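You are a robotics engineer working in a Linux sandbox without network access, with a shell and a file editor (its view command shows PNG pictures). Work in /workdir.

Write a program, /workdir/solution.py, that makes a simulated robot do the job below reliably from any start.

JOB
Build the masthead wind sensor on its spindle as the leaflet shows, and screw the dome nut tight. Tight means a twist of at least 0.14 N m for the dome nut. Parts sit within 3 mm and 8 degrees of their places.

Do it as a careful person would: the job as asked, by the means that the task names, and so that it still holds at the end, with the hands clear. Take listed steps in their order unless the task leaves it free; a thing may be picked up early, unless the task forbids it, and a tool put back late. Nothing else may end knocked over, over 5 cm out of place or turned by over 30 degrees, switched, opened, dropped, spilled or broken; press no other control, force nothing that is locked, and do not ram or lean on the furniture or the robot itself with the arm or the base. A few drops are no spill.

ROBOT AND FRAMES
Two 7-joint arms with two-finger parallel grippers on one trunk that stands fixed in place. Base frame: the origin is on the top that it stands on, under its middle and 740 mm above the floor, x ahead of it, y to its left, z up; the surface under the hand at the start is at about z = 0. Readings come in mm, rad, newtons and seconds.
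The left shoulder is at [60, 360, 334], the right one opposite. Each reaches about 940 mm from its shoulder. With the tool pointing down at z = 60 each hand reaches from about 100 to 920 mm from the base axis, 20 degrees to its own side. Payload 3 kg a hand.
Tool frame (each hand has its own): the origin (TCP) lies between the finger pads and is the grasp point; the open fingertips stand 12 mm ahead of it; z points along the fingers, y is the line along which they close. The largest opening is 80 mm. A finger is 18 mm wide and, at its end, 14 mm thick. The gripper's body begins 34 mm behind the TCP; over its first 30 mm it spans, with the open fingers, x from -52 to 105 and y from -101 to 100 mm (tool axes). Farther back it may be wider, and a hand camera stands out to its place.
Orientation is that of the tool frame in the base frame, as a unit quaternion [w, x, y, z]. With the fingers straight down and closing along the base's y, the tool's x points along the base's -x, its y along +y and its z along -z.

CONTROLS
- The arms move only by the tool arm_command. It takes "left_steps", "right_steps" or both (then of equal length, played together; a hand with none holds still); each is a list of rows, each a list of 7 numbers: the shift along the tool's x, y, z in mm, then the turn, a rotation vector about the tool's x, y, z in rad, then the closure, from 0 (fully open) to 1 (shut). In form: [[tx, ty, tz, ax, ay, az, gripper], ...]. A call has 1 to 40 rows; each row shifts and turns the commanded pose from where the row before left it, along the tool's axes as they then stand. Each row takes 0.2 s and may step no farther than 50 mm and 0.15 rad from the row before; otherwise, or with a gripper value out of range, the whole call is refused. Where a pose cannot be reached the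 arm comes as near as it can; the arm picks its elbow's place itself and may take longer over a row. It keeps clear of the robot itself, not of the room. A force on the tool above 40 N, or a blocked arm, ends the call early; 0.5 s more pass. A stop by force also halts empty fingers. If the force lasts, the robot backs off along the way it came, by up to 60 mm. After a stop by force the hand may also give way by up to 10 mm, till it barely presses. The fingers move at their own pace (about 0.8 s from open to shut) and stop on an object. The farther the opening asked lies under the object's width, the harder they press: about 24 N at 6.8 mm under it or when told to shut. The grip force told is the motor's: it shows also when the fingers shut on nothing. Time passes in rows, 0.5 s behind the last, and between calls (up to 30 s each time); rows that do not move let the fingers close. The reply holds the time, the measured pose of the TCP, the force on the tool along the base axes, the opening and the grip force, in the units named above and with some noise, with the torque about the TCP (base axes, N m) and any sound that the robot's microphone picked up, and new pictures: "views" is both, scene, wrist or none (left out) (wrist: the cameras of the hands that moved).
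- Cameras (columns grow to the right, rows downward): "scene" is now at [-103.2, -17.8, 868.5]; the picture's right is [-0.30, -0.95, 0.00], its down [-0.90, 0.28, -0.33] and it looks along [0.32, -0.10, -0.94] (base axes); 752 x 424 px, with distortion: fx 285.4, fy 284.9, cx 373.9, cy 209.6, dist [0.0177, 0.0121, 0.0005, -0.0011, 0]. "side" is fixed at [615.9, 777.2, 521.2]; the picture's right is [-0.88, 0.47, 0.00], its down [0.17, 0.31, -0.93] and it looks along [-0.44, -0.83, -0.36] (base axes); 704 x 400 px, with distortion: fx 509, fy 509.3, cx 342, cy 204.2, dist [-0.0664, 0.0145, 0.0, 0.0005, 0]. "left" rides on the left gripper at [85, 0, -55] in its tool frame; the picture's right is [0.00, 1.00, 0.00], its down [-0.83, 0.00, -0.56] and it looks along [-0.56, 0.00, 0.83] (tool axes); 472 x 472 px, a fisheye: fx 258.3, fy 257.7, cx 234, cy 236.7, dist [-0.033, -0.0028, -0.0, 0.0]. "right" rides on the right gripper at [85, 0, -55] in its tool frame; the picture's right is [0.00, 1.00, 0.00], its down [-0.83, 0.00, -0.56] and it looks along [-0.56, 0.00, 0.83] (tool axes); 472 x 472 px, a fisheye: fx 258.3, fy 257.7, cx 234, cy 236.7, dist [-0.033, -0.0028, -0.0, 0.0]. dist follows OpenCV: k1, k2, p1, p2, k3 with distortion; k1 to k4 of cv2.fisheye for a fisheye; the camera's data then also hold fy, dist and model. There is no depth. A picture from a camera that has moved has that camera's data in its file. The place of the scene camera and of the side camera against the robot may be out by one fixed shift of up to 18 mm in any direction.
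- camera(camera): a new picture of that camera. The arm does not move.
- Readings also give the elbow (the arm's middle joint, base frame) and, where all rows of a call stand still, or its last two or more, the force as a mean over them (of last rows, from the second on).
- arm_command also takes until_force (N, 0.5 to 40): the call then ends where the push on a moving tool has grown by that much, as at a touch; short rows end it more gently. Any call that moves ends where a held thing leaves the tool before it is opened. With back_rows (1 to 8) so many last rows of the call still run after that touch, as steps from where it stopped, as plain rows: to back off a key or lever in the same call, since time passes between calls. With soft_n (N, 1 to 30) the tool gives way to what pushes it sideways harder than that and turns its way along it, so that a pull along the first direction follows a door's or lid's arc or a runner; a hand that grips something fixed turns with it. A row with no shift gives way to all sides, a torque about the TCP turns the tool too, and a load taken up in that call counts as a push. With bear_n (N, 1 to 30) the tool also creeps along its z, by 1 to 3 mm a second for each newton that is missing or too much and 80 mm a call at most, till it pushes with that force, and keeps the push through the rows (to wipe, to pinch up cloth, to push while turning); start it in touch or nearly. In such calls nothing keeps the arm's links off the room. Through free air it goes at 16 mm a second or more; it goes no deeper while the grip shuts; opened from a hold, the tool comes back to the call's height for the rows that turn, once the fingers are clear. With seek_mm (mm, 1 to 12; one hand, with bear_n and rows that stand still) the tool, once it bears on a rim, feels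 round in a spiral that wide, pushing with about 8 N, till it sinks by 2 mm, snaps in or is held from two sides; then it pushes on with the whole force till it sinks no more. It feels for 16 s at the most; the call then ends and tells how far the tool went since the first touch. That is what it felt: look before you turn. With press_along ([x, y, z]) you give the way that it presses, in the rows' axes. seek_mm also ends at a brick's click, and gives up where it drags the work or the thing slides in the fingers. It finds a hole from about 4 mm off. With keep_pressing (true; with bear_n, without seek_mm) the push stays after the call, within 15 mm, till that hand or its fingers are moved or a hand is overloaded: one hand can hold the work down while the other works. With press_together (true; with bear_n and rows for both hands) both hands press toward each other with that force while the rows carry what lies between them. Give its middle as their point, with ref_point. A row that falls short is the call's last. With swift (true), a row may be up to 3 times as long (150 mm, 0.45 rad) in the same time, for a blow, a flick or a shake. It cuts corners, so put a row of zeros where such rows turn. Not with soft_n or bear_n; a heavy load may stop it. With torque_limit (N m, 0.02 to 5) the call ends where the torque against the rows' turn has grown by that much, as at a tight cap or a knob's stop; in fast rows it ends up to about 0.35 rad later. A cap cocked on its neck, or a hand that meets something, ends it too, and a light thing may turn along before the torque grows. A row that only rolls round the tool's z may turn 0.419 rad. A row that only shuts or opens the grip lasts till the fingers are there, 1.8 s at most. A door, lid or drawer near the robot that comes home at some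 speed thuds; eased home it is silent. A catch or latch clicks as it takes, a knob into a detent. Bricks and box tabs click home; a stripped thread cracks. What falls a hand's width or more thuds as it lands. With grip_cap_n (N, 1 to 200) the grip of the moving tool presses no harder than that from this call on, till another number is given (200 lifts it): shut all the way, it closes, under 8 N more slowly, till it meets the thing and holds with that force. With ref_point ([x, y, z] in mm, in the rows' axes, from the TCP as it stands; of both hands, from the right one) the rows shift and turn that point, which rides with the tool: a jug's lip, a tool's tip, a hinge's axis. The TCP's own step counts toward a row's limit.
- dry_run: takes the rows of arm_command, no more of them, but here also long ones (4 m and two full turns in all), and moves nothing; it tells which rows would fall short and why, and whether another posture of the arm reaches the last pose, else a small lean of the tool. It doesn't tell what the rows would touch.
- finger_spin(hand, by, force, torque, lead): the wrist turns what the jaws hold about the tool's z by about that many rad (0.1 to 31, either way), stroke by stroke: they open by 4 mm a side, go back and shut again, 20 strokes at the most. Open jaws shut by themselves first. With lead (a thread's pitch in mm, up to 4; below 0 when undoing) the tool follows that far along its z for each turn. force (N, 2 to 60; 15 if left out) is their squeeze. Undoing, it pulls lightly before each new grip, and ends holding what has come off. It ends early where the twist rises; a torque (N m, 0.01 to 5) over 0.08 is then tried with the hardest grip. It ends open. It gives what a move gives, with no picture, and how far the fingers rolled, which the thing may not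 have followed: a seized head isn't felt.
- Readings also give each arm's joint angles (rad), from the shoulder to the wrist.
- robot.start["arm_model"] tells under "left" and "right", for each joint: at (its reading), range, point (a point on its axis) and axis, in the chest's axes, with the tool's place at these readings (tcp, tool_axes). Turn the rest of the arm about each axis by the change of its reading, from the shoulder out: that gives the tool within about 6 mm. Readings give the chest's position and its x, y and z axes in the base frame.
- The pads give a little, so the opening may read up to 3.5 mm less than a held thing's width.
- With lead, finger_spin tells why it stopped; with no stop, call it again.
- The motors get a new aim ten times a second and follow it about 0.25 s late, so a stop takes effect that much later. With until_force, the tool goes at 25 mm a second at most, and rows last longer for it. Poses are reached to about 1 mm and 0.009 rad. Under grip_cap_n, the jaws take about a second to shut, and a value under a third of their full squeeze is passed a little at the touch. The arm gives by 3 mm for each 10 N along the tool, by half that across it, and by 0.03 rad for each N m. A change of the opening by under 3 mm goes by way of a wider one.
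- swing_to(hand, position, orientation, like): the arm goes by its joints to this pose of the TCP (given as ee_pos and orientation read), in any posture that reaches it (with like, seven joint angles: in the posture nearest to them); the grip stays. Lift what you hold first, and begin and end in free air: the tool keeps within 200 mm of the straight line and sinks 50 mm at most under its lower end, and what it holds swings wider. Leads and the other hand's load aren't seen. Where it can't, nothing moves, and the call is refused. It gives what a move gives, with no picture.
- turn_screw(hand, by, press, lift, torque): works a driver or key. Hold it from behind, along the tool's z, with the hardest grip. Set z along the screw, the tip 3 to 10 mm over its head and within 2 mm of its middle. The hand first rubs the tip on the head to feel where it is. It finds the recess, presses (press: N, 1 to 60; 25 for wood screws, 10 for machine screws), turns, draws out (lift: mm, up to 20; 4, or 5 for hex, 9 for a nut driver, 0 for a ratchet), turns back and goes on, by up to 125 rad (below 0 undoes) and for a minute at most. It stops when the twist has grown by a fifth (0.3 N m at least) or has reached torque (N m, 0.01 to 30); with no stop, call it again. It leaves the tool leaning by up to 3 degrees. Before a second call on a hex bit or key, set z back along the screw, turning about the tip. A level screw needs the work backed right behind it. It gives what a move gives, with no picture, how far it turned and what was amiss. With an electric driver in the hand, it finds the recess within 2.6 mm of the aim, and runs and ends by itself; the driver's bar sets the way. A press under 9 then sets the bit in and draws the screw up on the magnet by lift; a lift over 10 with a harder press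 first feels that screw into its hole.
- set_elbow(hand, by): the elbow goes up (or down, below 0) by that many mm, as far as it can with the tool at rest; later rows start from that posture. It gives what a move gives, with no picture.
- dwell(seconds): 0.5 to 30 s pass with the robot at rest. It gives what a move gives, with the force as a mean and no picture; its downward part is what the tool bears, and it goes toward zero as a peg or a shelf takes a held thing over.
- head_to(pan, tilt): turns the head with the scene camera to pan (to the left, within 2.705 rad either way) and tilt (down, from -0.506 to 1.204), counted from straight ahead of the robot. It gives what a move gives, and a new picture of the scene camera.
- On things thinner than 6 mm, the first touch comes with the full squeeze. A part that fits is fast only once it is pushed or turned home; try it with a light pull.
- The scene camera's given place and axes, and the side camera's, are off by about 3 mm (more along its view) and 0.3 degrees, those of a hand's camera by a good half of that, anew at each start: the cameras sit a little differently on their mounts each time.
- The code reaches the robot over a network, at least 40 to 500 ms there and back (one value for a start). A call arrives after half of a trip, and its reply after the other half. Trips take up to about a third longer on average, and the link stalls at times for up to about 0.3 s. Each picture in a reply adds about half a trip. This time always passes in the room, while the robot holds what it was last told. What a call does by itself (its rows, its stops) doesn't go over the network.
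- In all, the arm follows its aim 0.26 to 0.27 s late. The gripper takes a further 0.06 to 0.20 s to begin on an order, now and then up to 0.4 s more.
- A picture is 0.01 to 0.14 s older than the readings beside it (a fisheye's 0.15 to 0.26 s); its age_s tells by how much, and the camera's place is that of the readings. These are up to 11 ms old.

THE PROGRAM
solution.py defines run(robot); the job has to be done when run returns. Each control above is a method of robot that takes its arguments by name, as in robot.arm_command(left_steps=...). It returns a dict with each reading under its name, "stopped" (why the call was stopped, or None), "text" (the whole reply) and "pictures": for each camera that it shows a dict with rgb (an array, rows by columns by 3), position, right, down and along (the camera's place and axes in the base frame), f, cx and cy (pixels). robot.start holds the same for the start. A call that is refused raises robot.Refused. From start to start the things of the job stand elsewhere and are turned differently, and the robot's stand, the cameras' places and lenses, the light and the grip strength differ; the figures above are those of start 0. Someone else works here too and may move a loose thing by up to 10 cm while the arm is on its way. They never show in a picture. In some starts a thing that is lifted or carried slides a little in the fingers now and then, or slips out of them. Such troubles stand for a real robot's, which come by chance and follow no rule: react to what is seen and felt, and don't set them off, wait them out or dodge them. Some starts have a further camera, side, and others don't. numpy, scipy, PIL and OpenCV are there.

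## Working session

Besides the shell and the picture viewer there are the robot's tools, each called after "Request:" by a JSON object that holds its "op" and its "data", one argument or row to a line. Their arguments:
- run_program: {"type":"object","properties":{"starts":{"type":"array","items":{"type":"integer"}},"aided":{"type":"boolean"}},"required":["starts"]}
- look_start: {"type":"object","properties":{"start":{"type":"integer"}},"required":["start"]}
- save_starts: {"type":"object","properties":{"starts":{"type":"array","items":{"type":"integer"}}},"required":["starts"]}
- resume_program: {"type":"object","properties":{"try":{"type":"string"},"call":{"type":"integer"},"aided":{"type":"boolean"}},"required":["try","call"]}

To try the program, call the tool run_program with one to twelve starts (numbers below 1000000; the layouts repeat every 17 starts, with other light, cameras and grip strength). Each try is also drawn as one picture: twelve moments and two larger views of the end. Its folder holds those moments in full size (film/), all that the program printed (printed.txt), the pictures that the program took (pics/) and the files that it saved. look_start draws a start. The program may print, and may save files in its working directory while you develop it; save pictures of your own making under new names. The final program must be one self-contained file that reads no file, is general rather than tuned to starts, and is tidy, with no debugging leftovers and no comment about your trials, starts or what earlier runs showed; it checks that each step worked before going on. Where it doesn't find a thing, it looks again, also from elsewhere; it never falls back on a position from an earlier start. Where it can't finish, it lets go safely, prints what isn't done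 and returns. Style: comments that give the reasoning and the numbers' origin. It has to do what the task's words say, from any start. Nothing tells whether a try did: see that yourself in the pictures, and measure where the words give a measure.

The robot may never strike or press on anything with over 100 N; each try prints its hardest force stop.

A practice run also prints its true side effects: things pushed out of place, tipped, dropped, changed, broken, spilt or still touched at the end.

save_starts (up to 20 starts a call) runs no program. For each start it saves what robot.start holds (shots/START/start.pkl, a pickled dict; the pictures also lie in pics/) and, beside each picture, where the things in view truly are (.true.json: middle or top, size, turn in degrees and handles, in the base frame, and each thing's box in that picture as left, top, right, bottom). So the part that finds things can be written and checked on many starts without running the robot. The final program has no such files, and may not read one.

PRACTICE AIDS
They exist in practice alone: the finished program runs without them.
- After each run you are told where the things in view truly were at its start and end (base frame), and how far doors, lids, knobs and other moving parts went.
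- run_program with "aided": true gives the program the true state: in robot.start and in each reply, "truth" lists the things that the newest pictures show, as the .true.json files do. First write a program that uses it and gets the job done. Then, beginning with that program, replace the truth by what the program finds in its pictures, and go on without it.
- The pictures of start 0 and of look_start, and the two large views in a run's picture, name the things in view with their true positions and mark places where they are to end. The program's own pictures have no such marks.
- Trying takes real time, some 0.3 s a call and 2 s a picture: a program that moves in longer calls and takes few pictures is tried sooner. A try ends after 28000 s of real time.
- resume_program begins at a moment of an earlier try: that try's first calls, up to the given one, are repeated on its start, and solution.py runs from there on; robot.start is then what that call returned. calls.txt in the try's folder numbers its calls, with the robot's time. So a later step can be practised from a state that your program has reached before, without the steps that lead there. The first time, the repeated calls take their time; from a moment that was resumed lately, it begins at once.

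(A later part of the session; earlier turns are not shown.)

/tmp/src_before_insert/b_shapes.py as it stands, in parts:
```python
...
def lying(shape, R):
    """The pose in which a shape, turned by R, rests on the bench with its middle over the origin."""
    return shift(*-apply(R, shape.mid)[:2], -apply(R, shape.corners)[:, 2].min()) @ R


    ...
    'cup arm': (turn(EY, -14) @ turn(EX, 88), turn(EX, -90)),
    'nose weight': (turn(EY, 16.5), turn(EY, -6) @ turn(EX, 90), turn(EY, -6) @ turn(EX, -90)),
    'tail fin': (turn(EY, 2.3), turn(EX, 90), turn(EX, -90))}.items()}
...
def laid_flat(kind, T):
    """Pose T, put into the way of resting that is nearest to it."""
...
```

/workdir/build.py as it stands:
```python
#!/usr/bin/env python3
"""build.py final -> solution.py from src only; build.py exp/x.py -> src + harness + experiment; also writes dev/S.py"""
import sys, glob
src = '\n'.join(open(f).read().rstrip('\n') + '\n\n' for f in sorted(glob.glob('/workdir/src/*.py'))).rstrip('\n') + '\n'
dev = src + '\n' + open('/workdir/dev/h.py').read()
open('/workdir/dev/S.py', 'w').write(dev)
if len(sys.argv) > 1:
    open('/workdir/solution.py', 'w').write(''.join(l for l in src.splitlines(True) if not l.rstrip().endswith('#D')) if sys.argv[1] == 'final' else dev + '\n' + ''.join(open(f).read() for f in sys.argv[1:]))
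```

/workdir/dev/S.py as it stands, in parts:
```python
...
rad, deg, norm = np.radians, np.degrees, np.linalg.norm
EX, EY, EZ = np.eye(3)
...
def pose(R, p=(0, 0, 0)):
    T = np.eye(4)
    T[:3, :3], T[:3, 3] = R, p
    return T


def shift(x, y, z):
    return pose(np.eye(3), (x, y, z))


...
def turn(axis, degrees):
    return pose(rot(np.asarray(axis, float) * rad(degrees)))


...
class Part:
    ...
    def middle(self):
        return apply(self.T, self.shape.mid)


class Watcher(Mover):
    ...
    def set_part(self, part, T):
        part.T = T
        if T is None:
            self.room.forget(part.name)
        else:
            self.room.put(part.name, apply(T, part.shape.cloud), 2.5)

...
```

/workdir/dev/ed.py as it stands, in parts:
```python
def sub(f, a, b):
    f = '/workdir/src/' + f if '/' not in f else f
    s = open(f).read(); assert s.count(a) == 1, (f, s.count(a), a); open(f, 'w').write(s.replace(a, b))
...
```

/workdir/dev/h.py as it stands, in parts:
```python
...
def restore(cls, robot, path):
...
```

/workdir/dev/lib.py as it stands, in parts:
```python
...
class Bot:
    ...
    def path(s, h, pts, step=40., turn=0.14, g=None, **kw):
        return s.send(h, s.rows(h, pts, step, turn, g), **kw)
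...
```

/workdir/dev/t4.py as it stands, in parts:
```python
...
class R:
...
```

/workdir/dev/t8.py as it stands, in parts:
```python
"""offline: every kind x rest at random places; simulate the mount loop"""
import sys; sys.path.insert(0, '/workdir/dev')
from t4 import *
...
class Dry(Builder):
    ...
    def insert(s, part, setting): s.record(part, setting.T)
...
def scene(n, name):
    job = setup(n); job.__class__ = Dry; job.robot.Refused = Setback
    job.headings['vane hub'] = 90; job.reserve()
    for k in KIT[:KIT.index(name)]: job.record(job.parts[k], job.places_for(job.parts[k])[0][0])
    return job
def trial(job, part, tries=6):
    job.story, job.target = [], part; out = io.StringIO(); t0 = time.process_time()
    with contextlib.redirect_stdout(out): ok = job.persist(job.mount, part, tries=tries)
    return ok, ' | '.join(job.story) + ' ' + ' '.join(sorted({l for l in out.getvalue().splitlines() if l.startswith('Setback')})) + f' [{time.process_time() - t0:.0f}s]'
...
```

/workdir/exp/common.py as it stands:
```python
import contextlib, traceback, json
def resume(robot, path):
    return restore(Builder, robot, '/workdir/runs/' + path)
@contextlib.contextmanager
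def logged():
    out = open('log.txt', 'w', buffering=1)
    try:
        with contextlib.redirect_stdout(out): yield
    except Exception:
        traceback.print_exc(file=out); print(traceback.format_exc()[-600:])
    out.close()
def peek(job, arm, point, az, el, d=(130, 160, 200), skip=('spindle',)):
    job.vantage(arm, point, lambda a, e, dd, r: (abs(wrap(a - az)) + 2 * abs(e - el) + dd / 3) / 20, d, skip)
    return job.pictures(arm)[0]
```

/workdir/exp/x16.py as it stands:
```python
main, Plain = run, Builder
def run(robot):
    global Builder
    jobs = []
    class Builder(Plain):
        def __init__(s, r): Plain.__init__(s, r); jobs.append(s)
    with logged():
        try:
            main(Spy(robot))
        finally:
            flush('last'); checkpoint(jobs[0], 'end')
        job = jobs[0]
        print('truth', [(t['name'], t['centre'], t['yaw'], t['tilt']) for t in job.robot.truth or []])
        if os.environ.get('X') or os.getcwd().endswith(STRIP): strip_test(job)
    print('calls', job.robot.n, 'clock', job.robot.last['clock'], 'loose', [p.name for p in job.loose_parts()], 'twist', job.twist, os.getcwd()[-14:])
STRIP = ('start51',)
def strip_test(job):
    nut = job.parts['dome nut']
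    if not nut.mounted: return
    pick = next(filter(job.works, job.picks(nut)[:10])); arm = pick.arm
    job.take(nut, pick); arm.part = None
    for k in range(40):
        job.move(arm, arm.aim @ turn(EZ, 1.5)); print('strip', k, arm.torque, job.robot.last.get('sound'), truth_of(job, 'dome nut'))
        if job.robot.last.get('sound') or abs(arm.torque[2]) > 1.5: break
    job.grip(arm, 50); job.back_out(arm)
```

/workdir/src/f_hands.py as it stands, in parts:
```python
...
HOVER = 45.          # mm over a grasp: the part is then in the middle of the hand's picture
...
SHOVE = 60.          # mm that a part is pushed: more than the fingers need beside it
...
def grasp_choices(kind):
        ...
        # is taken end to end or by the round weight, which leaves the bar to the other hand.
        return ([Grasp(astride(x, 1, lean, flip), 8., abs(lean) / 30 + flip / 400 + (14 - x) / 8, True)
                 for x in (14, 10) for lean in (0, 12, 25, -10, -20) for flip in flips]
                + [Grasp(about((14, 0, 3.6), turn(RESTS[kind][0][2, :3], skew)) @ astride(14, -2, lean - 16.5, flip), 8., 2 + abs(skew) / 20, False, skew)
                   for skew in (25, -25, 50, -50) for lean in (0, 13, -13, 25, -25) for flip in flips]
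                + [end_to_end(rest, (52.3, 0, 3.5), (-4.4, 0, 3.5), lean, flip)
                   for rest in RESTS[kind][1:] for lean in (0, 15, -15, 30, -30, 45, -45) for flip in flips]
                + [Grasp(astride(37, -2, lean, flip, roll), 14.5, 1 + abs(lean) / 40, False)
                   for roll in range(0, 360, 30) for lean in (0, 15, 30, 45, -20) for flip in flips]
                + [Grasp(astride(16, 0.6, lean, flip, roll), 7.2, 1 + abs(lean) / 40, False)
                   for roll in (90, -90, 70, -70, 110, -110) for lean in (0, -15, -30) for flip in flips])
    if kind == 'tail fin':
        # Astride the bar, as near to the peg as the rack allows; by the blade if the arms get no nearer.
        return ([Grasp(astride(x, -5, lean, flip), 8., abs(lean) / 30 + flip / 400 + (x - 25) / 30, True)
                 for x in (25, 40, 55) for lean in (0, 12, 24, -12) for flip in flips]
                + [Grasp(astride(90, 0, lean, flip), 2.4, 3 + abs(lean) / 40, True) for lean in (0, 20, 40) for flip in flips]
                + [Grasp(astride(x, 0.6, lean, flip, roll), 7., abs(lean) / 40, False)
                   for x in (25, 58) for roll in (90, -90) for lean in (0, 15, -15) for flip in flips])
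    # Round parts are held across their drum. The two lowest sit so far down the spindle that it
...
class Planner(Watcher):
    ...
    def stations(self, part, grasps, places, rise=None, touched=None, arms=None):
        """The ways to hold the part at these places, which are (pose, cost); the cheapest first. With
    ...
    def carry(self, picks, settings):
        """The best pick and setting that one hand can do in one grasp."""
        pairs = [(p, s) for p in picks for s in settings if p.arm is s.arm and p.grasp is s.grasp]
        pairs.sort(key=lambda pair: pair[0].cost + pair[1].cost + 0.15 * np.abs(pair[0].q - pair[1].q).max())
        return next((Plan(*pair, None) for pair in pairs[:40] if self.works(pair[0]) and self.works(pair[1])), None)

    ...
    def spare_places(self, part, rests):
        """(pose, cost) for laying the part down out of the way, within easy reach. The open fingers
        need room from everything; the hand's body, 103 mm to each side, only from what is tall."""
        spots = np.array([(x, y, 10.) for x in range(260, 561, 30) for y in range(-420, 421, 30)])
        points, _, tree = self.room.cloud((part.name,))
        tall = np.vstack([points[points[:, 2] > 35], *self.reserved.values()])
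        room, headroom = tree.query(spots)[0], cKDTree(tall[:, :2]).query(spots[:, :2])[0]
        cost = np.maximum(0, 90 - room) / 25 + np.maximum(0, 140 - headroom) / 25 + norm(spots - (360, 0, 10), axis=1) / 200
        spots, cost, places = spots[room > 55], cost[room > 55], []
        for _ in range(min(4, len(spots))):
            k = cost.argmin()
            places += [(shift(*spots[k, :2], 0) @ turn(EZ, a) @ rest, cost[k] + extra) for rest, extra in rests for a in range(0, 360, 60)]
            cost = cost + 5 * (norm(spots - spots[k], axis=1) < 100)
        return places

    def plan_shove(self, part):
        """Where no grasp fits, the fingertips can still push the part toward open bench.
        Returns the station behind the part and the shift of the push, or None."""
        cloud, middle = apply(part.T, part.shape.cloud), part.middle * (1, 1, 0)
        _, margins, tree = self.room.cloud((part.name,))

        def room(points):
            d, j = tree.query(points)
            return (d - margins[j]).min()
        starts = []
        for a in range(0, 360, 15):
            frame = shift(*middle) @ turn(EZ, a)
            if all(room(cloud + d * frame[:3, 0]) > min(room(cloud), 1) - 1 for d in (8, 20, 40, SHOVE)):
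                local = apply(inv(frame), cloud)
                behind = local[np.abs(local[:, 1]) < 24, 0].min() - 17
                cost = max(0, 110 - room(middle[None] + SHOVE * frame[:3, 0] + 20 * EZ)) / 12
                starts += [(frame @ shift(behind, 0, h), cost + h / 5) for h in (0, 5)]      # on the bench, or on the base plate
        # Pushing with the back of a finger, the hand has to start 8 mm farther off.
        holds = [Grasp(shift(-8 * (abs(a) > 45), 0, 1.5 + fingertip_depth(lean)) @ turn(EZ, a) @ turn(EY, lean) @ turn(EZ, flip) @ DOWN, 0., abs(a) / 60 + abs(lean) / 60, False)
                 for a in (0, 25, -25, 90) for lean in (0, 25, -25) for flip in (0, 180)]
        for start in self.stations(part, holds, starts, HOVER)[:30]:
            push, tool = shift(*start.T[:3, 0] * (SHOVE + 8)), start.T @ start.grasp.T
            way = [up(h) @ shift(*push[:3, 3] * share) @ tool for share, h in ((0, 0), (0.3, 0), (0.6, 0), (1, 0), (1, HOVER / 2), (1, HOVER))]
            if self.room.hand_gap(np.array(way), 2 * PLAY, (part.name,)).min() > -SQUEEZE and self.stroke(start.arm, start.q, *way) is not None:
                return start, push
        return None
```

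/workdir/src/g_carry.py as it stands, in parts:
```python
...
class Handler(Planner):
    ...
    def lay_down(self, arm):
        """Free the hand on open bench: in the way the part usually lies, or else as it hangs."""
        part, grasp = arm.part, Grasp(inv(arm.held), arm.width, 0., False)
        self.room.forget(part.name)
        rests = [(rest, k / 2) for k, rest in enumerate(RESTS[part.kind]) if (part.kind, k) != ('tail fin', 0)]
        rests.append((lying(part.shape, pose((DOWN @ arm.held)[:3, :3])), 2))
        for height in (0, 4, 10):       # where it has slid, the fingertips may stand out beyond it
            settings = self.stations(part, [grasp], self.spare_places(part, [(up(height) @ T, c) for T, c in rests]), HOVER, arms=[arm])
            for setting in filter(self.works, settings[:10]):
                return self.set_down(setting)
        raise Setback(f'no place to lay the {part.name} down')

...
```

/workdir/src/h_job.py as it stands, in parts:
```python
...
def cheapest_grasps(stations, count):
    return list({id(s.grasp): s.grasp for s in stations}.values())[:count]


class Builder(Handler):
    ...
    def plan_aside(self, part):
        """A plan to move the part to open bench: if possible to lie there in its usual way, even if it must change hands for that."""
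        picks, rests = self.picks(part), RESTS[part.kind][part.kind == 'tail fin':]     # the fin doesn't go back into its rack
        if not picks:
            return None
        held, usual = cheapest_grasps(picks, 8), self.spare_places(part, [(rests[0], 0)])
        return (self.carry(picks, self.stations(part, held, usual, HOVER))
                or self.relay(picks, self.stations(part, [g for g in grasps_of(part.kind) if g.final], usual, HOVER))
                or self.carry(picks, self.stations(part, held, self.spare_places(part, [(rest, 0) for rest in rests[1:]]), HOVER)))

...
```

```bash
cd /workdir; cat > /tmp/e.py <<'E'
import sys; sys.path.insert(0, '/workdir/dev')
from ed import *
sub('b_shapes.py', "(turn(EY, 16.5), turn(EY, -6) @ turn(EX, 90), turn(EY, -6) @ turn(EX, -90))", "(turn(EY, 16.5), turn(EY, -1) @ turn(EX, 79), turn(EY, -1) @ turn(EX, -79))")
sub('f_hands.py', "for roll in range(0, 360, 30) for lean in (0, 15, 30, 45, -20) for flip in flips]", "for roll in (0, 79, -79, 90, -90) for lean in (0, 15, 30, 45, -20) for flip in flips]")
sub('f_hands.py', "for roll in (90, -90, 70, -70, 110, -110) for lean in (0, -15, -30) for flip in flips])", "for roll in (79, -79, 90, -90, 105, -105) for lean in (0, -15, -30) for flip in flips])")
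sub('f_hands.py', "places += [(shift(*spots[k, :2], 0) @", "places += [(shift(*spots[k, :2], 3) @")
sub('f_hands.py', """        need room from everything; the hand's body, 103 mm to each side, only from what is tall.\"\"\"""", """        need room from everything; the hand's body, 103 mm to each side, only from what is tall.
        The poses are 3 mm high, for fingertips that stand out beyond the part; the rest is done by touch.\"\"\"""")
sub('g_carry.py', "for height in (0, 4, 10):       # where it has slid, the fingertips may stand out beyond it", "for height in (0, 8):       # where it has slid, the fingertips may stand out farther beyond it")
sub('f_hands.py', """                cost = max(0, 110 - room(middle[None] + SHOVE * frame[:3, 0] + 20 * EZ)) / 12
""", """                end = middle + SHOVE * frame[:3, 0]
                cost = max(0, 110 - room(end[None] + 20 * EZ)) / 12 + max(0, norm((end - (360, 0, 0)) * (2, 1, 0)) - 360) / 12
""")
sub('h_job.py', """                or self.carry(picks, self.stations(part, held, self.spare_places(part, [(rest, 0) for rest in rests[1:]]), HOVER)))""",
"""                or self.carry(picks, self.stations(part, held, self.spare_places(part, others), HOVER)))""")
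sub('h_job.py', """        held, usual = cheapest_grasps(picks, 8), self.spare_places(part, [(rests[0], 0)])
""", """        held, usual = cheapest_grasps(picks, 8), self.spare_places(part, [(rests[0], 0)])
        others = [(rest, 0) for rest in rests[1:]] + [(lying(part.shape, pose(part.T[:3, :3])), 1)]
""")
E
python3 /tmp/e.py && python3 build.py; cat > dev/t7.py <<'E'
import sys; sys.path.insert(0, '/workdir/dev')
from t8 import *
job = scene(4, 'nose weight'); print(job.base[:2,3]); print(trial(job, job.parts['nose weight'], 3))
job = restore(Dry, None, '/workdir/runs/029_start65/ck_end.pkl'); job.robot = R(None); job.robot.Refused = Setback; print(trial(job, job.parts['nose weight'], 3))
job = restore(Dry, None, '/workdir/runs/029_start65/ck_end.pkl'); job.robot = R(None); job.robot.Refused = Setback; p = job.parts['nose weight']; job.set_part(p, laid_flat(p.kind, p.T)); print(trial(job, job.parts['nose weight'], 3))
job = restore(Dry, None, '/workdir/runs/029_start55/ck_end.pkl'); job.robot = R(None); job.robot.Refused = Setback; print(trial(job, job.parts['nose weight'], 3))
E
export OMP_NUM_THREADS=1 OPENBLAS_NUM_THREADS=1; (timeout 560 python3 dev/t8.py 2 4 0 'nose weight' 'dome nut' > /tmp/t8_1.txt 2>&1 &) ; python3 dev/t7.py; sleep 130; cat /tmp/t8_1.txt
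```

```text
[270.  30.]
(True, 'l2.5(l21 w7)-l2.7(l1 w7) aside | l1.8(l14 w14)>r3.3(l4 w8) aside | l1.2(l17 w8)-l1.0(l0 w8)  [44s]')
(True, 'r4.3(l14 w14)>l2.8(l4 w8) aside | r1.3(l29 w8)-r1.4(l11 w8)  [22s]')
(True, 'r4.4(l30 w57)>l2.3(l3 w8)  [9s]')
(True, 'l2.5(l17 w7)-l3.1(l1 w7) aside | l1.8(l14 w14)>r3.2(l4 w8) aside | l1.2(l17 w8)-l0.9(l1 w8)  [39s]')
ok   L14 nose weight   rest0 at [272. 251.] rel [  2. 121.] l1.8(l29 w8)-l1.1(l12 w8)  [3s]
ok   L4  nose weight   rest1 at [396. 183.] rel [126. 153.] l4.8(l30 w57)>r1.5(l0 w8)  [7s]
ok   L14 nose weight   rest2 at [212. -54.] rel [ -58. -184.] r5.2(l30 w57)>l1.8(l0 w8)  [5s]
ok   L0  dome nut      rest0 at [323. 107.] rel [103. 127.] l1.1(l0 w36)-l0.5(l0 w36)  [2s]
ok   L14 dome nut      rest1 at [ 311. -250.] rel [  41. -380.] r0.7(l42 w36)>l1.3(l0 w36)  [5s]
ok   L11 dome nut      rest2 at [360. 313.] rel [ 90. 333.] l1.6(l48 w36)>r0.3(l0 w36)  [4s]
ok   L16 nose weight   rest0 at [ 194. -316.] rel [-126. -296.] r4.2(l47 w14)-r3.5(l47 w14) aside | r0.7(l29 w8)-r1.0(l12 w8)  [6s]
ok   L5  nose weight   rest1 at [513. 144.] rel [193. 114.] l4.2(l30 w57)>r1.6(l0 w8)  [7s]
ok   L10 nose weight   rest2 at [402. 263.] rel [ 82. 183.] l4.6(l30 w57)>r1.7(l0 w8)  [6s]
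ok   L10 dome nut      rest0 at [ 434. -129.] rel [ 114. -209.] r0.3(l0 w36)-r0.5(l0 w36)  [4s]
ok   L0  dome nut      rest1 at [337. 318.] rel [117. 338.] l1.1(l42 w36)>r0.6(l0 w36)  [4s]
ok   L3  dome nut      rest2 at [308. 379.] rel [-12. 299.] l3.5(l48 w36)>r0.5(l0 w36)  [3s]
ok   L1  nose weight   rest0 at [224.  83.] rel [-96. 103.] r0.9(l29 w8)-r1.0(l12 w8)  [2s]
ok   L13 nose weight   rest1 at [158. 266.] rel [-162.  236.] r5.3(l30 w57)-r4.9(l30 w57) aside | l2.6(l14 w14)>r2.2(l4 w8) aside | r0.7(l29 w8)-r0.9(l12 w8)  [38s]
ok   L4  nose weight   rest2 at [350.  96.] rel [80. 66.] r2.4(l14 w14)>l2.4(l4 w8) aside | l0.1(l17 w8)-l1.0(l0 w8)  [19s]
ok   L7  dome nut      rest0 at [403.   5.] rel [ 83. -75.] r0.7(l20 w36)-r1.6(l20 w36) aside | r0.3(l0 w36)-r0.5(l0 w36)  [19s]
ok   L9  dome nut      rest1 at [433.  44.] rel [113.  64.] l0.9(l0 w36)>r0.2(l0 w36)  [4s]
ok   L3  dome nut      rest2 at [ 155. -163.] rel [-165. -243.] r1.5(l48 w36)>l0.5(l0 w36)  [3s]
ok   L10 nose weight   rest0 at [ 195. -354.] rel [-125. -434.] r3.9(l47 w14)-r4.0(l47 w14) aside | r1.4(l42 w8)-r1.4(l25 w8)  [5s]
ok   L14 nose weight   rest1 at [ 333. -145.] rel [  63. -275.] r4.5(l30 w57)>l1.8(l0 w8)  [6s]
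ok   L12 nose weight   rest2 at [523. 369.] rel [253. 339.] l4.5(l30 w57)>r1.5(l0 w8)  [6s]
ok   L6  dome nut      rest0 at [236.  50.] rel [-84. -30.] r1.1(l35 w36)-r2.4(l35 w36) aside | r1.2(l0 w36)-r0.5(l0 w36)  [18s]
FAIL L11 dome nut      rest1 at [172. 381.] rel [-98. 401.]  Setback: no hand gets at the dome nut. [12s]
ok   L1  dome nut      rest2 at [ 185. -196.] rel [-135. -176.] r3.5(l48 w36)>l0.3(l0 w36)  [9s]
```

```bash
cd /workdir; python3 build.py exp/common.py exp/x16.py; export OMP_NUM_THREADS=1 OPENBLAS_NUM_THREADS=1; (nice -n 19 timeout 1500 python3 dev/t8.py 3 3 130 > /tmp/t8_3.txt 2>&1 &)
```

```text
(no output)
```

Request:
{"op": "run_program", "data": {
  "starts": [55,65,66,51],
  "aided": true
}}

```text
start 55: the program ran to its end; ended at 1871 s after 808 calls; force stops 1, the hardest at 40 N; side effects: none; picture: runs/030_start55/film.png
truly, at the start (base frame, mm): vane hub middle [354.0, -150.0, 15.0], turned 98.0 degrees; spacer collar middle [245.0, 153.0, 8.0], turned 141.0 degrees; cup hub middle [137.0, -2.0, 15.0], turned 146.0 degrees; tail fin middle [268.0, 322.0, 34.0], turned 0.0 degrees; nose weight middle [228.0, 35.0, 12.0], turned 34.0 degrees; cup arm middle [344.0, 193.0, 7.0], turned 124.0 degrees; cup arm middle [221.0, -264.0, 7.0], turned 114.0 degrees; cup arm middle [310.0, -92.0, 7.0], turned 98.0 degrees; dome nut middle [374.0, -9.0, 11.0], turned -88.0 degrees; leaflet middle [561.0, -94.0, 133.0], turned -95.0 degrees
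truly, at the end (base frame, mm): vane hub middle [270.0, 30.0, 77.0], turned 93.0 degrees; spacer collar middle [270.0, 30.0, 99.0], turned 101.0 degrees; cup hub middle [270.0, 30.0, 122.0], turned -180.0 degrees; tail fin middle [266.0, 102.0, 88.0], turned 93.0 degrees; nose weight middle [272.0, -7.0, 80.0], turned -87.0 degrees; cup arm middle [227.0, 36.0, 130.0], turned -180.0 degrees; cup arm middle [286.0, -10.0, 130.0], turned -60.0 degrees; cup arm middle [296.0, 64.0, 130.0], turned 60.0 degrees; dome nut middle [270.0, 30.0, 147.0], turned -47.0 degrees
calls 808 clock 1870.5 loose [] twist 0.42 ns/030_start55

start 65: the program ran to its end; ended at 1378 s after 521 calls; force stops 0; side effects: none; picture: runs/030_start65/film.png
truly, at the start (base frame, mm): vane hub middle [398.0, 318.0, 15.0], turned 174.0 degrees; spacer collar middle [155.0, 138.0, 8.0], turned -129.0 degrees; cup hub middle [157.0, 241.0, 15.0], turned 42.0 degrees; tail fin middle [268.0, 422.0, 34.0], turned 0.0 degrees; nose weight middle [311.0, 112.0, 10.0], turned 136.0 degrees; cup arm middle [329.0, 16.0, 7.0], turned 46.0 degrees; cup arm middle [186.0, -252.0, 7.0], turned -60.0 degrees; cup arm middle [416.0, 81.0, 7.0], turned 94.0 degrees; dome nut middle [196.0, -7.0, 11.0], turned -57.0 degrees; leaflet middle [549.0, 84.0, 133.0], turned -88.0 degrees
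truly, at the end (base frame, mm): vane hub middle [270.0, 130.0, 77.0], turned 72.0 degrees; spacer collar middle [270.0, 130.0, 99.0], turned -14.0 degrees; cup hub middle [270.0, 130.0, 122.0], turned 57.0 degrees; tail fin middle [292.0, 199.0, 88.0], turned 72.0 degrees; nose weight middle [259.0, 94.0, 80.0], turned -108.0 degrees; cup arm middle [228.0, 138.0, 130.0], turned 177.0 degrees; cup arm middle [298.0, 163.0, 130.0], turned 57.0 degrees; cup arm middle [284.0, 90.0, 130.0], turned -63.0 degrees; dome nut middle [270.0, 130.0, 147.0], turned -55.0 degrees
calls 521 clock 1377.5 loose [] twist 0.36 ns/030_start65

start 66: the program ran to its end; ended at 1087 s after 440 calls; force stops 0; side effects: none; picture: runs/030_start66/film.png
truly, at the start (base frame, mm): vane hub middle [206.0, 216.0, 15.0], turned 62.0 degrees; spacer collar middle [196.0, 386.0, 8.0], turned -169.0 degrees; cup hub middle [452.0, -120.0, 15.0], turned 106.0 degrees; tail fin middle [318.0, 372.0, 34.0], turned 0.0 degrees; nose weight middle [328.0, 210.0, 7.0], turned -1.0 degrees; cup arm middle [385.0, -141.0, 7.0], turned 149.0 degrees; cup arm middle [305.0, -309.0, 7.0], turned 95.0 degrees; cup arm middle [343.0, -83.0, 7.0], turned -91.0 degrees; dome nut middle [268.0, -32.0, 11.0], turned 135.0 degrees; leaflet middle [621.0, 32.0, 133.0], turned -93.0 degrees
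truly, at the end (base frame, mm): vane hub middle [320.0, 80.0, 77.0], turned 90.0 degrees; spacer collar middle [320.0, 80.0, 99.0], turned -91.0 degrees; cup hub middle [320.0, 80.0, 122.0], turned -177.0 degrees; tail fin middle [320.0, 152.0, 88.0], turned 90.0 degrees; nose weight middle [320.0, 42.0, 80.0], turned -90.0 degrees; cup arm middle [277.0, 83.0, 130.0], turned -177.0 degrees; cup arm middle [339.0, 41.0, 130.0], turned -57.0 degrees; cup arm middle [345.0, 115.0, 130.0], turned 63.0 degrees; dome nut middle [320.0, 80.0, 147.0], turned -177.0 degrees
calls 440 clock 1087.2 loose [] twist 0.59 ns/030_start66

start 51: the program ran to its end; ended at 1115 s after 469 calls; force stops 0; side effects: none; picture: runs/030_start51/film.png
truly, at the start (base frame, mm): vane hub middle [87.0, 25.0, 15.0], turned 118.0 degrees; spacer collar middle [91.0, 165.0, 8.0], turned 43.0 degrees; cup hub middle [317.0, -32.0, 15.0], turned -93.0 degrees; tail fin middle [218.0, 272.0, 34.0], turned 0.0 degrees; nose weight middle [278.0, 140.0, 7.0], turned 136.0 degrees; cup arm middle [306.0, -355.0, 7.0], turned -5.0 degrees; cup arm middle [302.0, -181.0, 7.0], turned 70.0 degrees; cup arm middle [82.0, -108.0, 7.0], turned 153.0 degrees; dome nut middle [165.0, -161.0, 11.0], turned -70.0 degrees; leaflet middle [470.0, 33.0, 133.0], turned -88.0 degrees
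truly, at the end (base frame, mm): vane hub middle [220.0, -20.0, 77.0], turned 92.0 degrees; spacer collar middle [220.0, -20.0, 99.0], turned 1.0 degrees; cup hub middle [220.0, -20.0, 122.0], turned -60.0 degrees; tail fin middle [218.0, 53.0, 88.0], turned 92.0 degrees; nose weight middle [221.0, -57.0, 80.0], turned -88.0 degrees; cup arm middle [246.0, 15.0, 130.0], turned 60.0 degrees; cup arm middle [177.0, -14.0, 130.0], turned 180.0 degrees; cup arm middle [236.0, -60.0, 130.0], turned -60.0 degrees; dome nut middle [220.0, -20.0, 147.0], turned -31.0 degrees; leaflet middle [470.0, 33.0, 133.0], turned -88.0 degrees
calls 469 clock 1114.8 loose [] twist 0.61 ns/030_start51
```

```bash
cd /workdir; for s in 55 65 66 51; do echo "=== $s"; grep -v '^rotor\|^hover\|^shut\|^search\|^cal\|^held\|^down\|^placed\|^plan\|^REFUSED\|^6\.\|changed by as much' runs/030_start$s/log.txt | cut -c1-260 | sed 's/np.float64//g' | grep -v '^truth\|spin '; done; cat /tmp/t8_3.txt
```

```text
=== 55
== checkpoint survey at call 73 clock 148.5
== checkpoint prepared at call 131 clock 286.4
== checkpoint vanehub at call 155 clock 358.6
   [246] arm_command stopped: stopped in row 4 (right hand): it sank and bears again, or is held from two sides; the commanded pose is now the measured one
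sought nose weight d=[ 0.49 -0.88 -0.27] r=[ 0.4 -0.1 -0.2] [-0.4 -0.7  1.3]
== checkpoint noseweight at call 251 clock 602.2
== checkpoint tailfin at call 275 clock 650.9
== checkpoint spacercollar at call 303 clock 733.9
== checkpoint cuphub at call 331 clock 789.4
== checkpoint cuparm1 at call 374 clock 882.3
   [386] swing_to stopped: stopped (left hand): the held thing left the tool; the commanded pose is now the measured one
Setback: the cup arm 2 slipped out of the fingers.
Setback: the cup arm 2 is not where it was.
Setback: the fingers did not close on the cup arm 2 as planned.
   [441] swing_to stopped: stopped (right hand): the held thing left the tool; the commanded pose is now the measured one
Setback: the cup arm 2 slipped out of the fingers.
Setback: the fingers did not close on the cup arm 2 as planned.
   [498] swing_to stopped: stopped (left hand): the held thing left the tool; the commanded pose is now the measured one
Setback: the cup arm 2 slipped out of the fingers.
   [499] swing_to stopped: stopped (left hand): the held thing left the tool; the commanded pose is now the measured one
Setback: stopped (left hand): the held thing left the tool; the commanded pose is now the measured one.
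   [540] arm_command stopped: stopped in row 4 (right hand): it sank and bears again, or is held from two sides; the commanded pose is now the measured one
sought cup arm 2 d=[-0.81  1.09 -0.94] r=[-0.3 -0.1 -0.2] [-0.8 -0.3  1.1]
== checkpoint cuparm2 at call 545 clock 1262.1
Setback: the cup arm 3 sits too badly in the fingers to be passed on.
== checkpoint cuparm3 at call 635 clock 1450.3
== checkpoint nut_on at call 657 clock 1496.9
3.264 [{'centre': [270.0, 30.0, 154.0], 'yaw': 109.0, 'tilt': 0}] [{'centre': [270.0, 30.0, 122.0], 'yaw': -180.0, 'tilt': 0}] [{'centre': [270.0, 30.0, 77.0], 'yaw': 93.0, 'tilt': 0}]
twists [(0.05), (0.02), (0.05), (0.02), (0.0), (0.0), (0.01), (0.07), (0.02), (0.01), (0.01), (0.09), (0.06), (0.03), np
twists [(0.01), (0.04), (0.01), (0.01), (0.04), (0.02), (0.01), (0.02), (0.02), (0.01), (0.02), (0.02), (0.04), (0.01), 
twists [(0.02), (0.02), (0.02), (0.0), (0.01), (0.04), (0.03), (0.01), (0.0), (0.04), (0.03), (0.02), (0.01), (0.02), np
twists [(0.01), (0.02), (0.03), (0.0), (0.01), (0.02), (0.01), (0.01), (0.03), (0.01), (0.01), (0.05), (0.02), (0.01), n
Setback: the dome nut does not get tight.
== checkpoint nut_on at call 771 clock 1641.4
1.361 [{'centre': [270.0, 30.0, 147.0], 'yaw': -36.0, 'tilt': 0}] [{'centre': [270.0, 30.0, 122.0], 'yaw': -180.0, 'tilt': 0}] [{'centre': [270.0, 30.0, 77.0], 'yaw': 93.0, 'tilt': 0}]
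twists [(0.08), (0.16), (0.22), (0.22), (0.2), (0.25), (0.21), (0.2), (0.42)] [{'centre': [270.0, 30.0, 147.0], 'yaw': -47.0, 'tilt': 0}] [{'centre': [270.0, 30.0, 122.0]
== checkpoint tight at call 794 clock 1841.0
The sensor is built; the dome nut is tight at 0.42 N m.
== checkpoint end at call 808 clock 1870.5
=== 65
== checkpoint survey at call 78 clock 162.0
== checkpoint prepared at call 122 clock 302.3
== checkpoint vanehub at call 149 clock 371.2
   [193] arm_command stopped: stopped in row 4 (right hand): it sank and bears again, or is held from two sides; the commanded pose is now the measured one
sought nose weight d=[-0.47 -0.34  0.37] r=[ 0.4 -0.   0. ] [0.  0.4 0.7]
== checkpoint noseweight at call 214 clock 517.8
== checkpoint tailfin at call 239 clock 568.8
== checkpoint spacercollar at call 267 clock 639.1
== checkpoint cuphub at call 294 clock 695.1
== checkpoint cuparm1 at call 334 clock 780.7
Setback: the cup arm 2 sits too badly in the fingers to be passed on.
   [365] swing_to stopped: stopped (left hand): the held thing left the tool; the commanded pose is now the measured one
Setback: the cup arm 2 slipped out of the fingers.
   [411] arm_command stopped: stopped in row 4 (left hand): it sank and bears again, or is held from two sides; the commanded pose is now the measured one
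sought cup arm 2 d=[ 1.06  1.64 -0.98] r=[-0.3  0.2  0.3] [-1.6 -0.8  4.1]
== checkpoint cuparm2 at call 416 clock 973.0
== checkpoint cuparm1 at call 427 clock 1000.5
== checkpoint cuparm3 at call 468 clock 1098.0
== checkpoint nut_on at call 488 clock 1145.2
5.463 [{'centre': [270.0, 130.0, 147.0], 'yaw': -51.0, 'tilt': 0}] [{'centre': [270.0, 130.0, 122.0], 'yaw': 57.0, 'tilt': 0}] [{'centre': [270.0, 130.0, 77.0], 'yaw': 72.0, 'tilt': 0}]
twists [(0.26), (0.25), (0.2), (0.36)] [{'centre': [270.0, 130.0, 147.0], 'yaw': -56.0, 'tilt': 0}] [{'centre': [270.0, 130.0, 122.0], 'yaw': 57.0, 'tilt': 0}] [{'centre': [270.0, 130.0, 77.0], 'yaw': 72.0, 'tilt': 0}]
== checkpoint tight at call 507 clock 1349.7
The sensor is built; the dome nut is tight at 0.36 N m.
== checkpoint end at call 521 clock 1377.5
=== 66
== checkpoint survey at call 73 clock 139.3
== checkpoint prepared at call 73 clock 139.3
== checkpoint vanehub at call 97 clock 234.3
Setback: the left arm cannot go down from this posture.
== checkpoint noseweight at call 149 clock 334.6
== checkpoint tailfin at call 183 clock 400.5
== checkpoint spacercollar at call 235 clock 501.1
== checkpoint cuphub at call 259 clock 545.8
== checkpoint cuparm1 at call 302 clock 628.2
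   [340] arm_command stopped: stopped in row 4 (left hand): it sank and bears again, or is held from two sides; the commanded pose is now the measured one
sought cup arm 2 d=[ 1.49  0.58 -0.9 ] r=[-0.   0.5  0.5] [-1.2 -0.1 -0.3]
== checkpoint cuparm2 at call 345 clock 721.9
== checkpoint cuparm3 at call 388 clock 804.5
== checkpoint nut_on at call 407 clock 862.6
5.48 [{'centre': [320.0, 80.0, 147.0], 'yaw': -174.0, 'tilt': 0}] [{'centre': [320.0, 80.0, 122.0], 'yaw': -177.0, 'tilt': 0}] [{'centre': [320.0, 80.0, 77.0], 'yaw': 90.0, 'tilt': 0}]
twists [(0.24), (0.25), (0.59)] [{'centre': [320.0, 80.0, 147.0], 'yaw': -177.0, 'tilt': 0}] [{'centre': [320.0, 80.0, 122.0], 'yaw': -177.0, 'tilt': 0}] [{'centre': [320.0, 80.0, 77.0], 'yaw': 90.0, 'tilt': 0}]
== checkpoint tight at call 426 clock 1064.8
The sensor is built; the dome nut is tight at 0.59 N m.
== checkpoint end at call 440 clock 1087.2
=== 51
== checkpoint survey at call 80 clock 149.6
== checkpoint prepared at call 80 clock 149.6
== checkpoint vanehub at call 109 clock 252.1
== checkpoint noseweight at call 139 clock 318.9
replanned 4.0 3.5 True
   [173] arm_command stopped: stopped in row 4 (right hand): it sank and bears again, or is held from two sides; the commanded pose is now the measured one
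sought tail fin d=[-0.29 -1.89  1.73] r=[-1.3 -0.1 -0.2] [ 0.3 -0.6  0.9]
== checkpoint tailfin at call 178 clock 400.3
== checkpoint spacercollar at call 209 clock 468.4
== checkpoint cuphub at call 235 clock 510.6
== checkpoint cuparm1 at call 276 clock 589.3
== checkpoint cuparm2 at call 315 clock 663.7
   [360] arm_command stopped: stopped in row 4 (right hand): it sank and bears again, or is held from two sides; the commanded pose is now the measured one
sought cup arm 3 d=[-1.54  1.24 -1.35] r=[-0.2 -0.3 -0.2] [-0.1 -0.4  0.6]
== checkpoint cuparm3 at call 365 clock 787.8
== checkpoint nut_on at call 387 clock 833.6
5.515 [{'centre': [220.0, -20.0, 147.0], 'yaw': -30.0, 'tilt': 0}] [{'centre': [220.0, -20.0, 122.0], 'yaw': -60.0, 'tilt': 0}] [{'centre': [220.0, -20.0, 77.0], 'yaw': 92.0, 'tilt': 0}]
twists [(0.14), (0.61)] [{'centre': [220.0, -20.0, 147.0], 'yaw': -31.0, 'tilt': 0}] [{'centre': [220.0, -20.0, 122.0], 'yaw': -60.0, 'tilt': 0}] [{'centre': [220.0, -20.0, 77.0], 'yaw': 92.0, 'tilt': 0}]
== checkpoint tight at call 404 clock 1039.5
The sensor is built; the dome nut is tight at 0.61 N m.
== checkpoint end at call 419 clock 1067.5
strip 0 [0.   0.01 0.47] None [{'centre': [220.0, -20.0, 147.0], 'yaw': -31.0, 'tilt': 0}]
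strip 1 [-0.05  0.    0.45] None [{'centre': [220.0, -20.0, 147.0], 'yaw': -31.0, 'tilt': 0}]
strip 2 [-0.02 -0.01  0.45] None [{'centre': [220.0, -20.0, 147.0], 'yaw': -31.0, 'tilt': 0}]
strip 3 [0.   0.01 0.42] None [{'centre': [220.0, -20.0, 147.0], 'yaw': -31.0, 'tilt': 0}]
strip 4 [-0.01  0.    0.38] None [{'centre': [220.0, -20.0, 147.0], 'yaw': -31.0, 'tilt': 0}]
strip 5 [ 0.   -0.01  0.44] None [{'centre': [220.0, -20.0, 147.0], 'yaw': -31.0, 'tilt': 0}]
strip 6 [ 0.   -0.01  0.39] None [{'centre': [220.0, -20.0, 147.0], 'yaw': -31.0, 'tilt': 0}]
strip 7 [0.02 0.   0.36] None [{'centre': [220.0, -20.0, 147.0], 'yaw': -31.0, 'tilt': 0}]
strip 8 [-0.02  0.    0.33] None [{'centre': [220.0, -20.0, 147.0], 'yaw': -31.0, 'tilt': 0}]
strip 9 [ 0.   -0.05  0.34] None [{'centre': [220.0, -20.0, 147.0], 'yaw': -31.0, 'tilt': 0}]
strip 10 [0.   0.01 0.42] None [{'centre': [220.0, -20.0, 147.0], 'yaw': -31.0, 'tilt': 0}]
strip 11 [0.01 0.02 0.52] None [{'centre': [220.0, -20.0, 147.0], 'yaw': -31.0, 'tilt': 0}]
strip 12 [-0.01 -0.03  0.58] None [{'centre': [220.0, -20.0, 147.0], 'yaw': -31.0, 'tilt': 0}]
strip 13 [-0.03 -0.02  0.64] None [{'centre': [220.0, -20.0, 147.0], 'yaw': -31.0, 'tilt': 0}]
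strip 14 [-0.01 -0.03  0.67] None [{'centre': [220.0, -20.0, 147.0], 'yaw': -31.0, 'tilt': 0}]
strip 15 [ 0.   -0.01  0.7 ] None [{'centre': [220.0, -20.0, 147.0], 'yaw': -31.0, 'tilt': 0}]
strip 16 [0.05 0.03 0.68] None [{'centre': [220.0, -20.0, 147.0], 'yaw': -31.0, 'tilt': 0}]
strip 17 [ 0.07 -0.01  0.61] None [{'centre': [220.0, -20.0, 147.0], 'yaw': -31.0, 'tilt': 0}]
strip 18 [ 0.   -0.03  0.57] None [{'centre': [220.0, -20.0, 147.0], 'yaw': -31.0, 'tilt': 0}]
strip 19 [-0.04 -0.01  0.6 ] None [{'centre': [220.0, -20.0, 147.0], 'yaw': -31.0, 'tilt': 0}]
strip 20 [-0.02  0.01  0.5 ] None [{'centre': [220.0, -20.0, 147.0], 'yaw': -31.0, 'tilt': 0}]
strip 21 [-0.02  0.01  0.47] None [{'centre': [220.0, -20.0, 147.0], 'yaw': -31.0, 'tilt': 0}]
strip 22 [-0.01 -0.03  0.44] None [{'centre': [220.0, -20.0, 147.0], 'yaw': -31.0, 'tilt': 0}]
strip 23 [0.03 0.   0.35] None [{'centre': [220.0, -20.0, 147.0], 'yaw': -31.0, 'tilt': 0}]
strip 24 [ 0.01 -0.04  0.36] None [{'centre': [220.0, -20.0, 147.0], 'yaw': -31.0, 'tilt': 0}]
strip 25 [-0.01  0.02  0.38] None [{'centre': [220.0, -20.0, 147.0], 'yaw': -31.0, 'tilt': 0}]
strip 26 [ 0.03 -0.04  0.3 ] None [{'centre': [220.0, -20.0, 147.0], 'yaw': -31.0, 'tilt': 0}]
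strip 27 [ 0.02 -0.03  0.33] None [{'centre': [220.0, -20.0, 147.0], 'yaw': -31.0, 'tilt': 0}]
strip 28 [0.01 0.01 0.32] None [{'centre': [220.0, -20.0, 147.0], 'yaw': -31.0, 'tilt': 0}]
strip 29 [0.04 0.   0.35] None [{'centre': [220.0, -20.0, 147.0], 'yaw': -31.0, 'tilt': 0}]
strip 30 [-0.01 -0.03  0.48] None [{'centre': [220.0, -20.0, 147.0], 'yaw': -31.0, 'tilt': 0}]
strip 31 [0.03 0.   0.53] None [{'centre': [220.0, -20.0, 147.0], 'yaw': -31.0, 'tilt': 0}]
strip 32 [ 0.02 -0.02  0.59] None [{'centre': [220.0, -20.0, 147.0], 'yaw': -31.0, 'tilt': 0}]
strip 33 [-0.02  0.05  0.71] None [{'centre': [220.0, -20.0, 147.0], 'yaw': -31.0, 'tilt': 0}]
strip 34 [ 0.01 -0.04  0.7 ] None [{'centre': [220.0, -20.0, 147.0], 'yaw': -31.0, 'tilt': 0}]
strip 35 [0.01 0.08 0.64] None [{'centre': [220.0, -20.0, 147.0], 'yaw': -31.0, 'tilt': 0}]
strip 36 [ 0.02 -0.04  0.59] None [{'centre': [220.0, -20.0, 147.0], 'yaw': -31.0, 'tilt': 0}]
strip 37 [ 0.03 -0.02  0.59] None [{'centre': [220.0, -20.0, 147.0], 'yaw': -31.0, 'tilt': 0}]
strip 38 [ 0.02 -0.02  0.53] None [{'centre': [220.0, -20.0, 147.0], 'yaw': -31.0, 'tilt': 0}]
strip 39 [-0.02  0.01  0.54] None [{'centre': [220.0, -20.0, 147.0], 'yaw': -31.0, 'tilt': 0}]
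ok   L13 vane hub      rest0 at [252. 108.] rel [-68.  78.] r0.7(l42 w43)-r1.0(l42 w43)  [8s]
ok   L1  vane hub      rest1 at [214. -37.] rel [-106.  -17.] l0.9(l0 w43)>r0.9(l42 w43)  [9s]
ok   L4  vane hub      rest2 at [140. 153.] rel [-130.  123.] r1.5(l11 w43)>l0.9(l42 w43)  [14s]
ok   L2  vane hub      rest3 at [272.  82.] rel [-48. 102.] l2.5(l32 w43)-l1.0(l58 w43)  [7s]
ok   L4  nose weight   rest0 at [341. -92.] rel [  71. -122.] r5.3(l25 w8)-r6.2(l25 w8) aside | l1.2(l17 w8)-l1.0(l0 w8)  [9s]
ok   L8  nose weight   rest1 at [268.  -7.] rel [-52.  63.] l1.5(l1 w7)-l2.6(l1 w7) aside | l3.9(l30 w57)>r1.5(l0 w8)  [40s]
ok   L11 nose weight   rest2 at [356.  21.] rel [86. 41.] r1.3(l1 w7)-r2.7(l1 w7) aside | l5.0(l30 w57)>r5.3(l0 w8)  [42s]
ok   L3  tail fin      rest1 at [418. -23.] rel [  98. -103.] cup arm 3:r1.7(l2 w38)-r1.6(l2 w38) aside | l1.1(l15 w7)>r2.5(l12 w8)  [17s]
ok   L11 tail fin      rest2 at [ 191. -103.] rel [-79. -83.] l1.4(l15 w7)>r2.3(l12 w8)  [3s]
ok   L6  spacer collar rest0 at [386.  97.] rel [66. 17.] l2.3(l35 w38)-l3.9(l35 w38)  [4s]
ok   L8  spacer collar rest1 at [395.   5.] rel [75. 75.] shove l4.7(l25 w0) | r3.3(l32 w38)-r0.7(l58 w38)  [21s]
ok   L3  cup hub       rest0 at [286. -28.] rel [ -34. -108.] r0.3(l0 w43)-r1.0(l0 w43)  [8s]
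ok   L12 cup hub       rest1 at [363. -67.] rel [ 93. -97.] r0.8(l42 w43)>l0.9(l0 w43)  [12s]
FAIL L3  cup hub       rest2 at [318. 171.] rel [-2. 91.]  Setback: no hand gets at the cup hub. [84s]
ok   L15 cup hub       rest3 at [246.  92.] rel [-74.  12.] l3.5(l32 w43)-l1.1(l58 w43)  [13s]
ok   L12 cup arm 3     rest0 at [153.  77.] rel [-117.   47.] r3.1(l9 w38)>l0.5(l0 w7)  [4s]
FAIL L2  cup arm 3     rest1 at [334. -98.] rel [ 14. -78.]  Setback: no hand gets at the cup arm 3. [22s]
ok   L10 dome nut      rest0 at [223.  75.] rel [-97.  -5.] r1.6(l20 w36)-r2.0(l20 w36) aside | r0.6(l0 w36)-r0.5(l0 w36)  [24s]
ok   L12 dome nut      rest1 at [242. -95.] rel [ -28. -125.] l1.2(l0 w36)>r0.3(l0 w36)  [6s]
ok   L13 dome nut      rest2 at [243.  93.] rel [-77.  63.] l2.7(l48 w36)>r0.3(l0 w36)  [5s]
ok   L16 vane hub      rest0 at [426. -48.] rel [106. -28.] r0.2(l42 w43)-r0.9(l42 w43)  [8s]
ok   L6  vane hub      rest1 at [332. 190.] rel [ 12. 110.] l0.7(l42 w43)>r1.2(l42 w43)  [8s]
ok   L12 vane hub      rest2 at [386. 119.] rel [116.  89.] l1.8(l20 w43)>r1.1(l42 w43)  [8s]
ok   L12 vane hub      rest3 at [351. 113.] rel [81. 83.] nose weight:l1.1(l17 w8)-l1.7(l17 w8) aside | l1.8(l32 w43)-l0.9(l58 w43)  [62s]
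ok   L9  nose weight   rest0 at [217. -35.] rel [-103.  -15.] l0.6(l17 w8)-l1.0(l0 w8)  [2s]
ok   L8  nose weight   rest1 at [ 277. -149.] rel [-43. -79.] cup arm 2:l1.4(l2 w38)-l2.0(l2 w38) aside | r3.2(l44 w14)>l2.2(l7 w8) aside | l0.1(l17 w8)-l1.2(l0 w8)  [30s]
ok   L7  nose weight   rest2 at [228.  23.] rel [-92. -57.] r2.9(l44 w14)>l2.6(l7 w8) aside | l1.2(l29 w8)-l0.6(l12 w8)  [28s]
ok   L4  tail fin      rest1 at [280. 129.] rel [10. 99.] spacer collar:l1.9(l20 w38)-l2.1(l20 w38) aside | l1.8(l15 w7)>r2.3(l12 w8)  [17s]
FAIL L14 tail fin      rest2 at [350. 209.] rel [80. 79.]  Setback: no hand gets at the tail fin. [5s]
ok   L10 spacer collar rest0 at [239.  80.] rel [-81.   0.] r1.5(l35 w38)-r4.0(l35 w38)  [6s]
ok   L2  spacer collar rest1 at [196.  22.] rel [-124.   42.] l4.6(l32 w38)>r0.9(l42 w38)  [30s]
ok   L15 cup hub       rest0 at [225. -14.] rel [-95. -94.] r0.4(l0 w43)-r1.0(l0 w43)  [7s]
ok   L0  cup hub       rest1 at [306.  44.] rel [86. 64.] l3.6(l0 w43)>r1.0(l20 w43)  [10s]
ok   L16 cup hub       rest2 at [245.  76.] rel [-75.  96.] shove r4.2(l25 w0) | l0.9(l33 w43)>r0.7(l0 w43)  [28s]
ok   L16 cup hub       rest3 at [ 448. -147.] rel [ 128. -127.] r5.7(l32 w43)-r1.1(l58 w43)  [9s]
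ok   L11 cup arm 3     rest0 at [369. -90.] rel [ 99. -70.] r0.6(l6 w38)>l0.3(l0 w7)  [4s]
ok   L12 cup arm 3     rest1 at [385. -69.] rel [115. -99.] r0.9(l28 w38)>l0.8(l10 w7)  [3s]
ok   L6  dome nut      rest0 at [202. 194.] rel [-118.  114.] r1.4(l0 w36)-r0.5(l0 w36)  [5s]
ok   L3  dome nut      rest1 at [191.  66.] rel [-129.  -14.] l1.1(l42 w36)>r0.5(l0 w36)  [4s]
FAIL L12 dome nut      rest2 at [303. 110.] rel [33. 80.]  Setback: no hand gets at the dome nut. [30s]
ok   L7  vane hub      rest0 at [439. -28.] rel [ 119. -108.] l2.3(l50 w43)-l1.2(l50 w43)  [6s]
ok   L6  vane hub      rest1 at [387.  79.] rel [67. -1.] l1.1(l42 w43)>r1.2(l42 w43)  [8s]
ok   L8  vane hub      rest2 at [ 388. -182.] rel [  68. -112.] l2.3(l20 w43)>r0.9(l42 w43)  [8s]
ok   L10 vane hub      rest3 at [261. 103.] rel [-59.  23.] r2.2(l48 w43)>l0.9(l42 w43)  [10s]
ok   L4  nose weight   rest0 at [187. 130.] rel [-83. 100.] r1.4(l17 w8)-r1.5(l0 w8)  [3s]
ok   L9  nose weight   rest1 at [245.  37.] rel [-75.  57.] r6.3(l30 w57)>l1.0(l0 w8)  [8s]
ok   L5  nose weight   rest2 at [213. 106.] rel [-107.   76.] r2.1(l1 w7)-r2.1(l1 w7) aside | r3.8(l30 w57)>l0.9(l0 w8)  [47s]
ok   L2  tail fin      rest1 at [205.  96.] rel [-115.  116.] l1.6(l15 w7)>r2.2(l12 w8)  [6s]
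ok   L10 tail fin      rest2 at [259. 167.] rel [-61.  87.] r1.9(l15 w7)>l2.8(l12 w8)  [3s]
ok   L6  spacer collar rest0 at [244. 136.] rel [-76.  56.] r0.8(l42 w38)-r1.3(l42 w38)  [7s]
ok   L6  spacer collar rest1 at [443. 182.] rel [123. 102.] l4.0(l0 w38)-l2.7(l0 w38) aside | l1.9(l32 w38)-l0.7(l58 w38)  [39s]
ok   L5  cup hub       rest0 at [230.  28.] rel [-90.  -2.] l0.5(l0 w43)-l0.7(l0 w43)  [11s]
ok   L7  cup hub       rest1 at [253. 118.] rel [-67.  38.] r1.3(l42 w43)>l1.0(l20 w43)  [17s]
ok   L5  cup hub       rest2 at [207. -86.] rel [-113. -116.] r1.1(l33 w43)>l0.7(l0 w43)  [17s]
FAIL L0  cup hub       rest3 at [313. -62.] rel [ 93. -42.] shove r8.0(l25 w0) | shove r7.9(l25 w0) | shove l8.0(l25 w0) | shove r7.9(l25 w0) | shove l8.0(l25 w0)  [78s]
ok   L13 cup arm 3     rest0 at [424. 147.] rel [104. 117.] l0.7(l6 w38)>r0.3(l0 w7)  [4s]
ok   L11 cup arm 3     rest1 at [150. -53.] rel [-120.  -33.] l1.6(l14 w38)>r0.2(l0 w7)  [4s]
ok   L6  dome nut      rest0 at [401. 109.] rel [81. 29.] l1.7(l35 w36)-l2.4(l35 w36) aside | l0.4(l0 w36)-l0.7(l0 w36)  [26s]
ok   L9  dome nut      rest1 at [ 200. -101.] rel [-120.  -81.] l1.2(l0 w36)>r0.2(l0 w36)  [7s]
ok   L13 dome nut      rest2 at [202. -66.] rel [-118.  -96.] l2.3(l48 w36)>r0.3(l0 w36)  [9s]
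```

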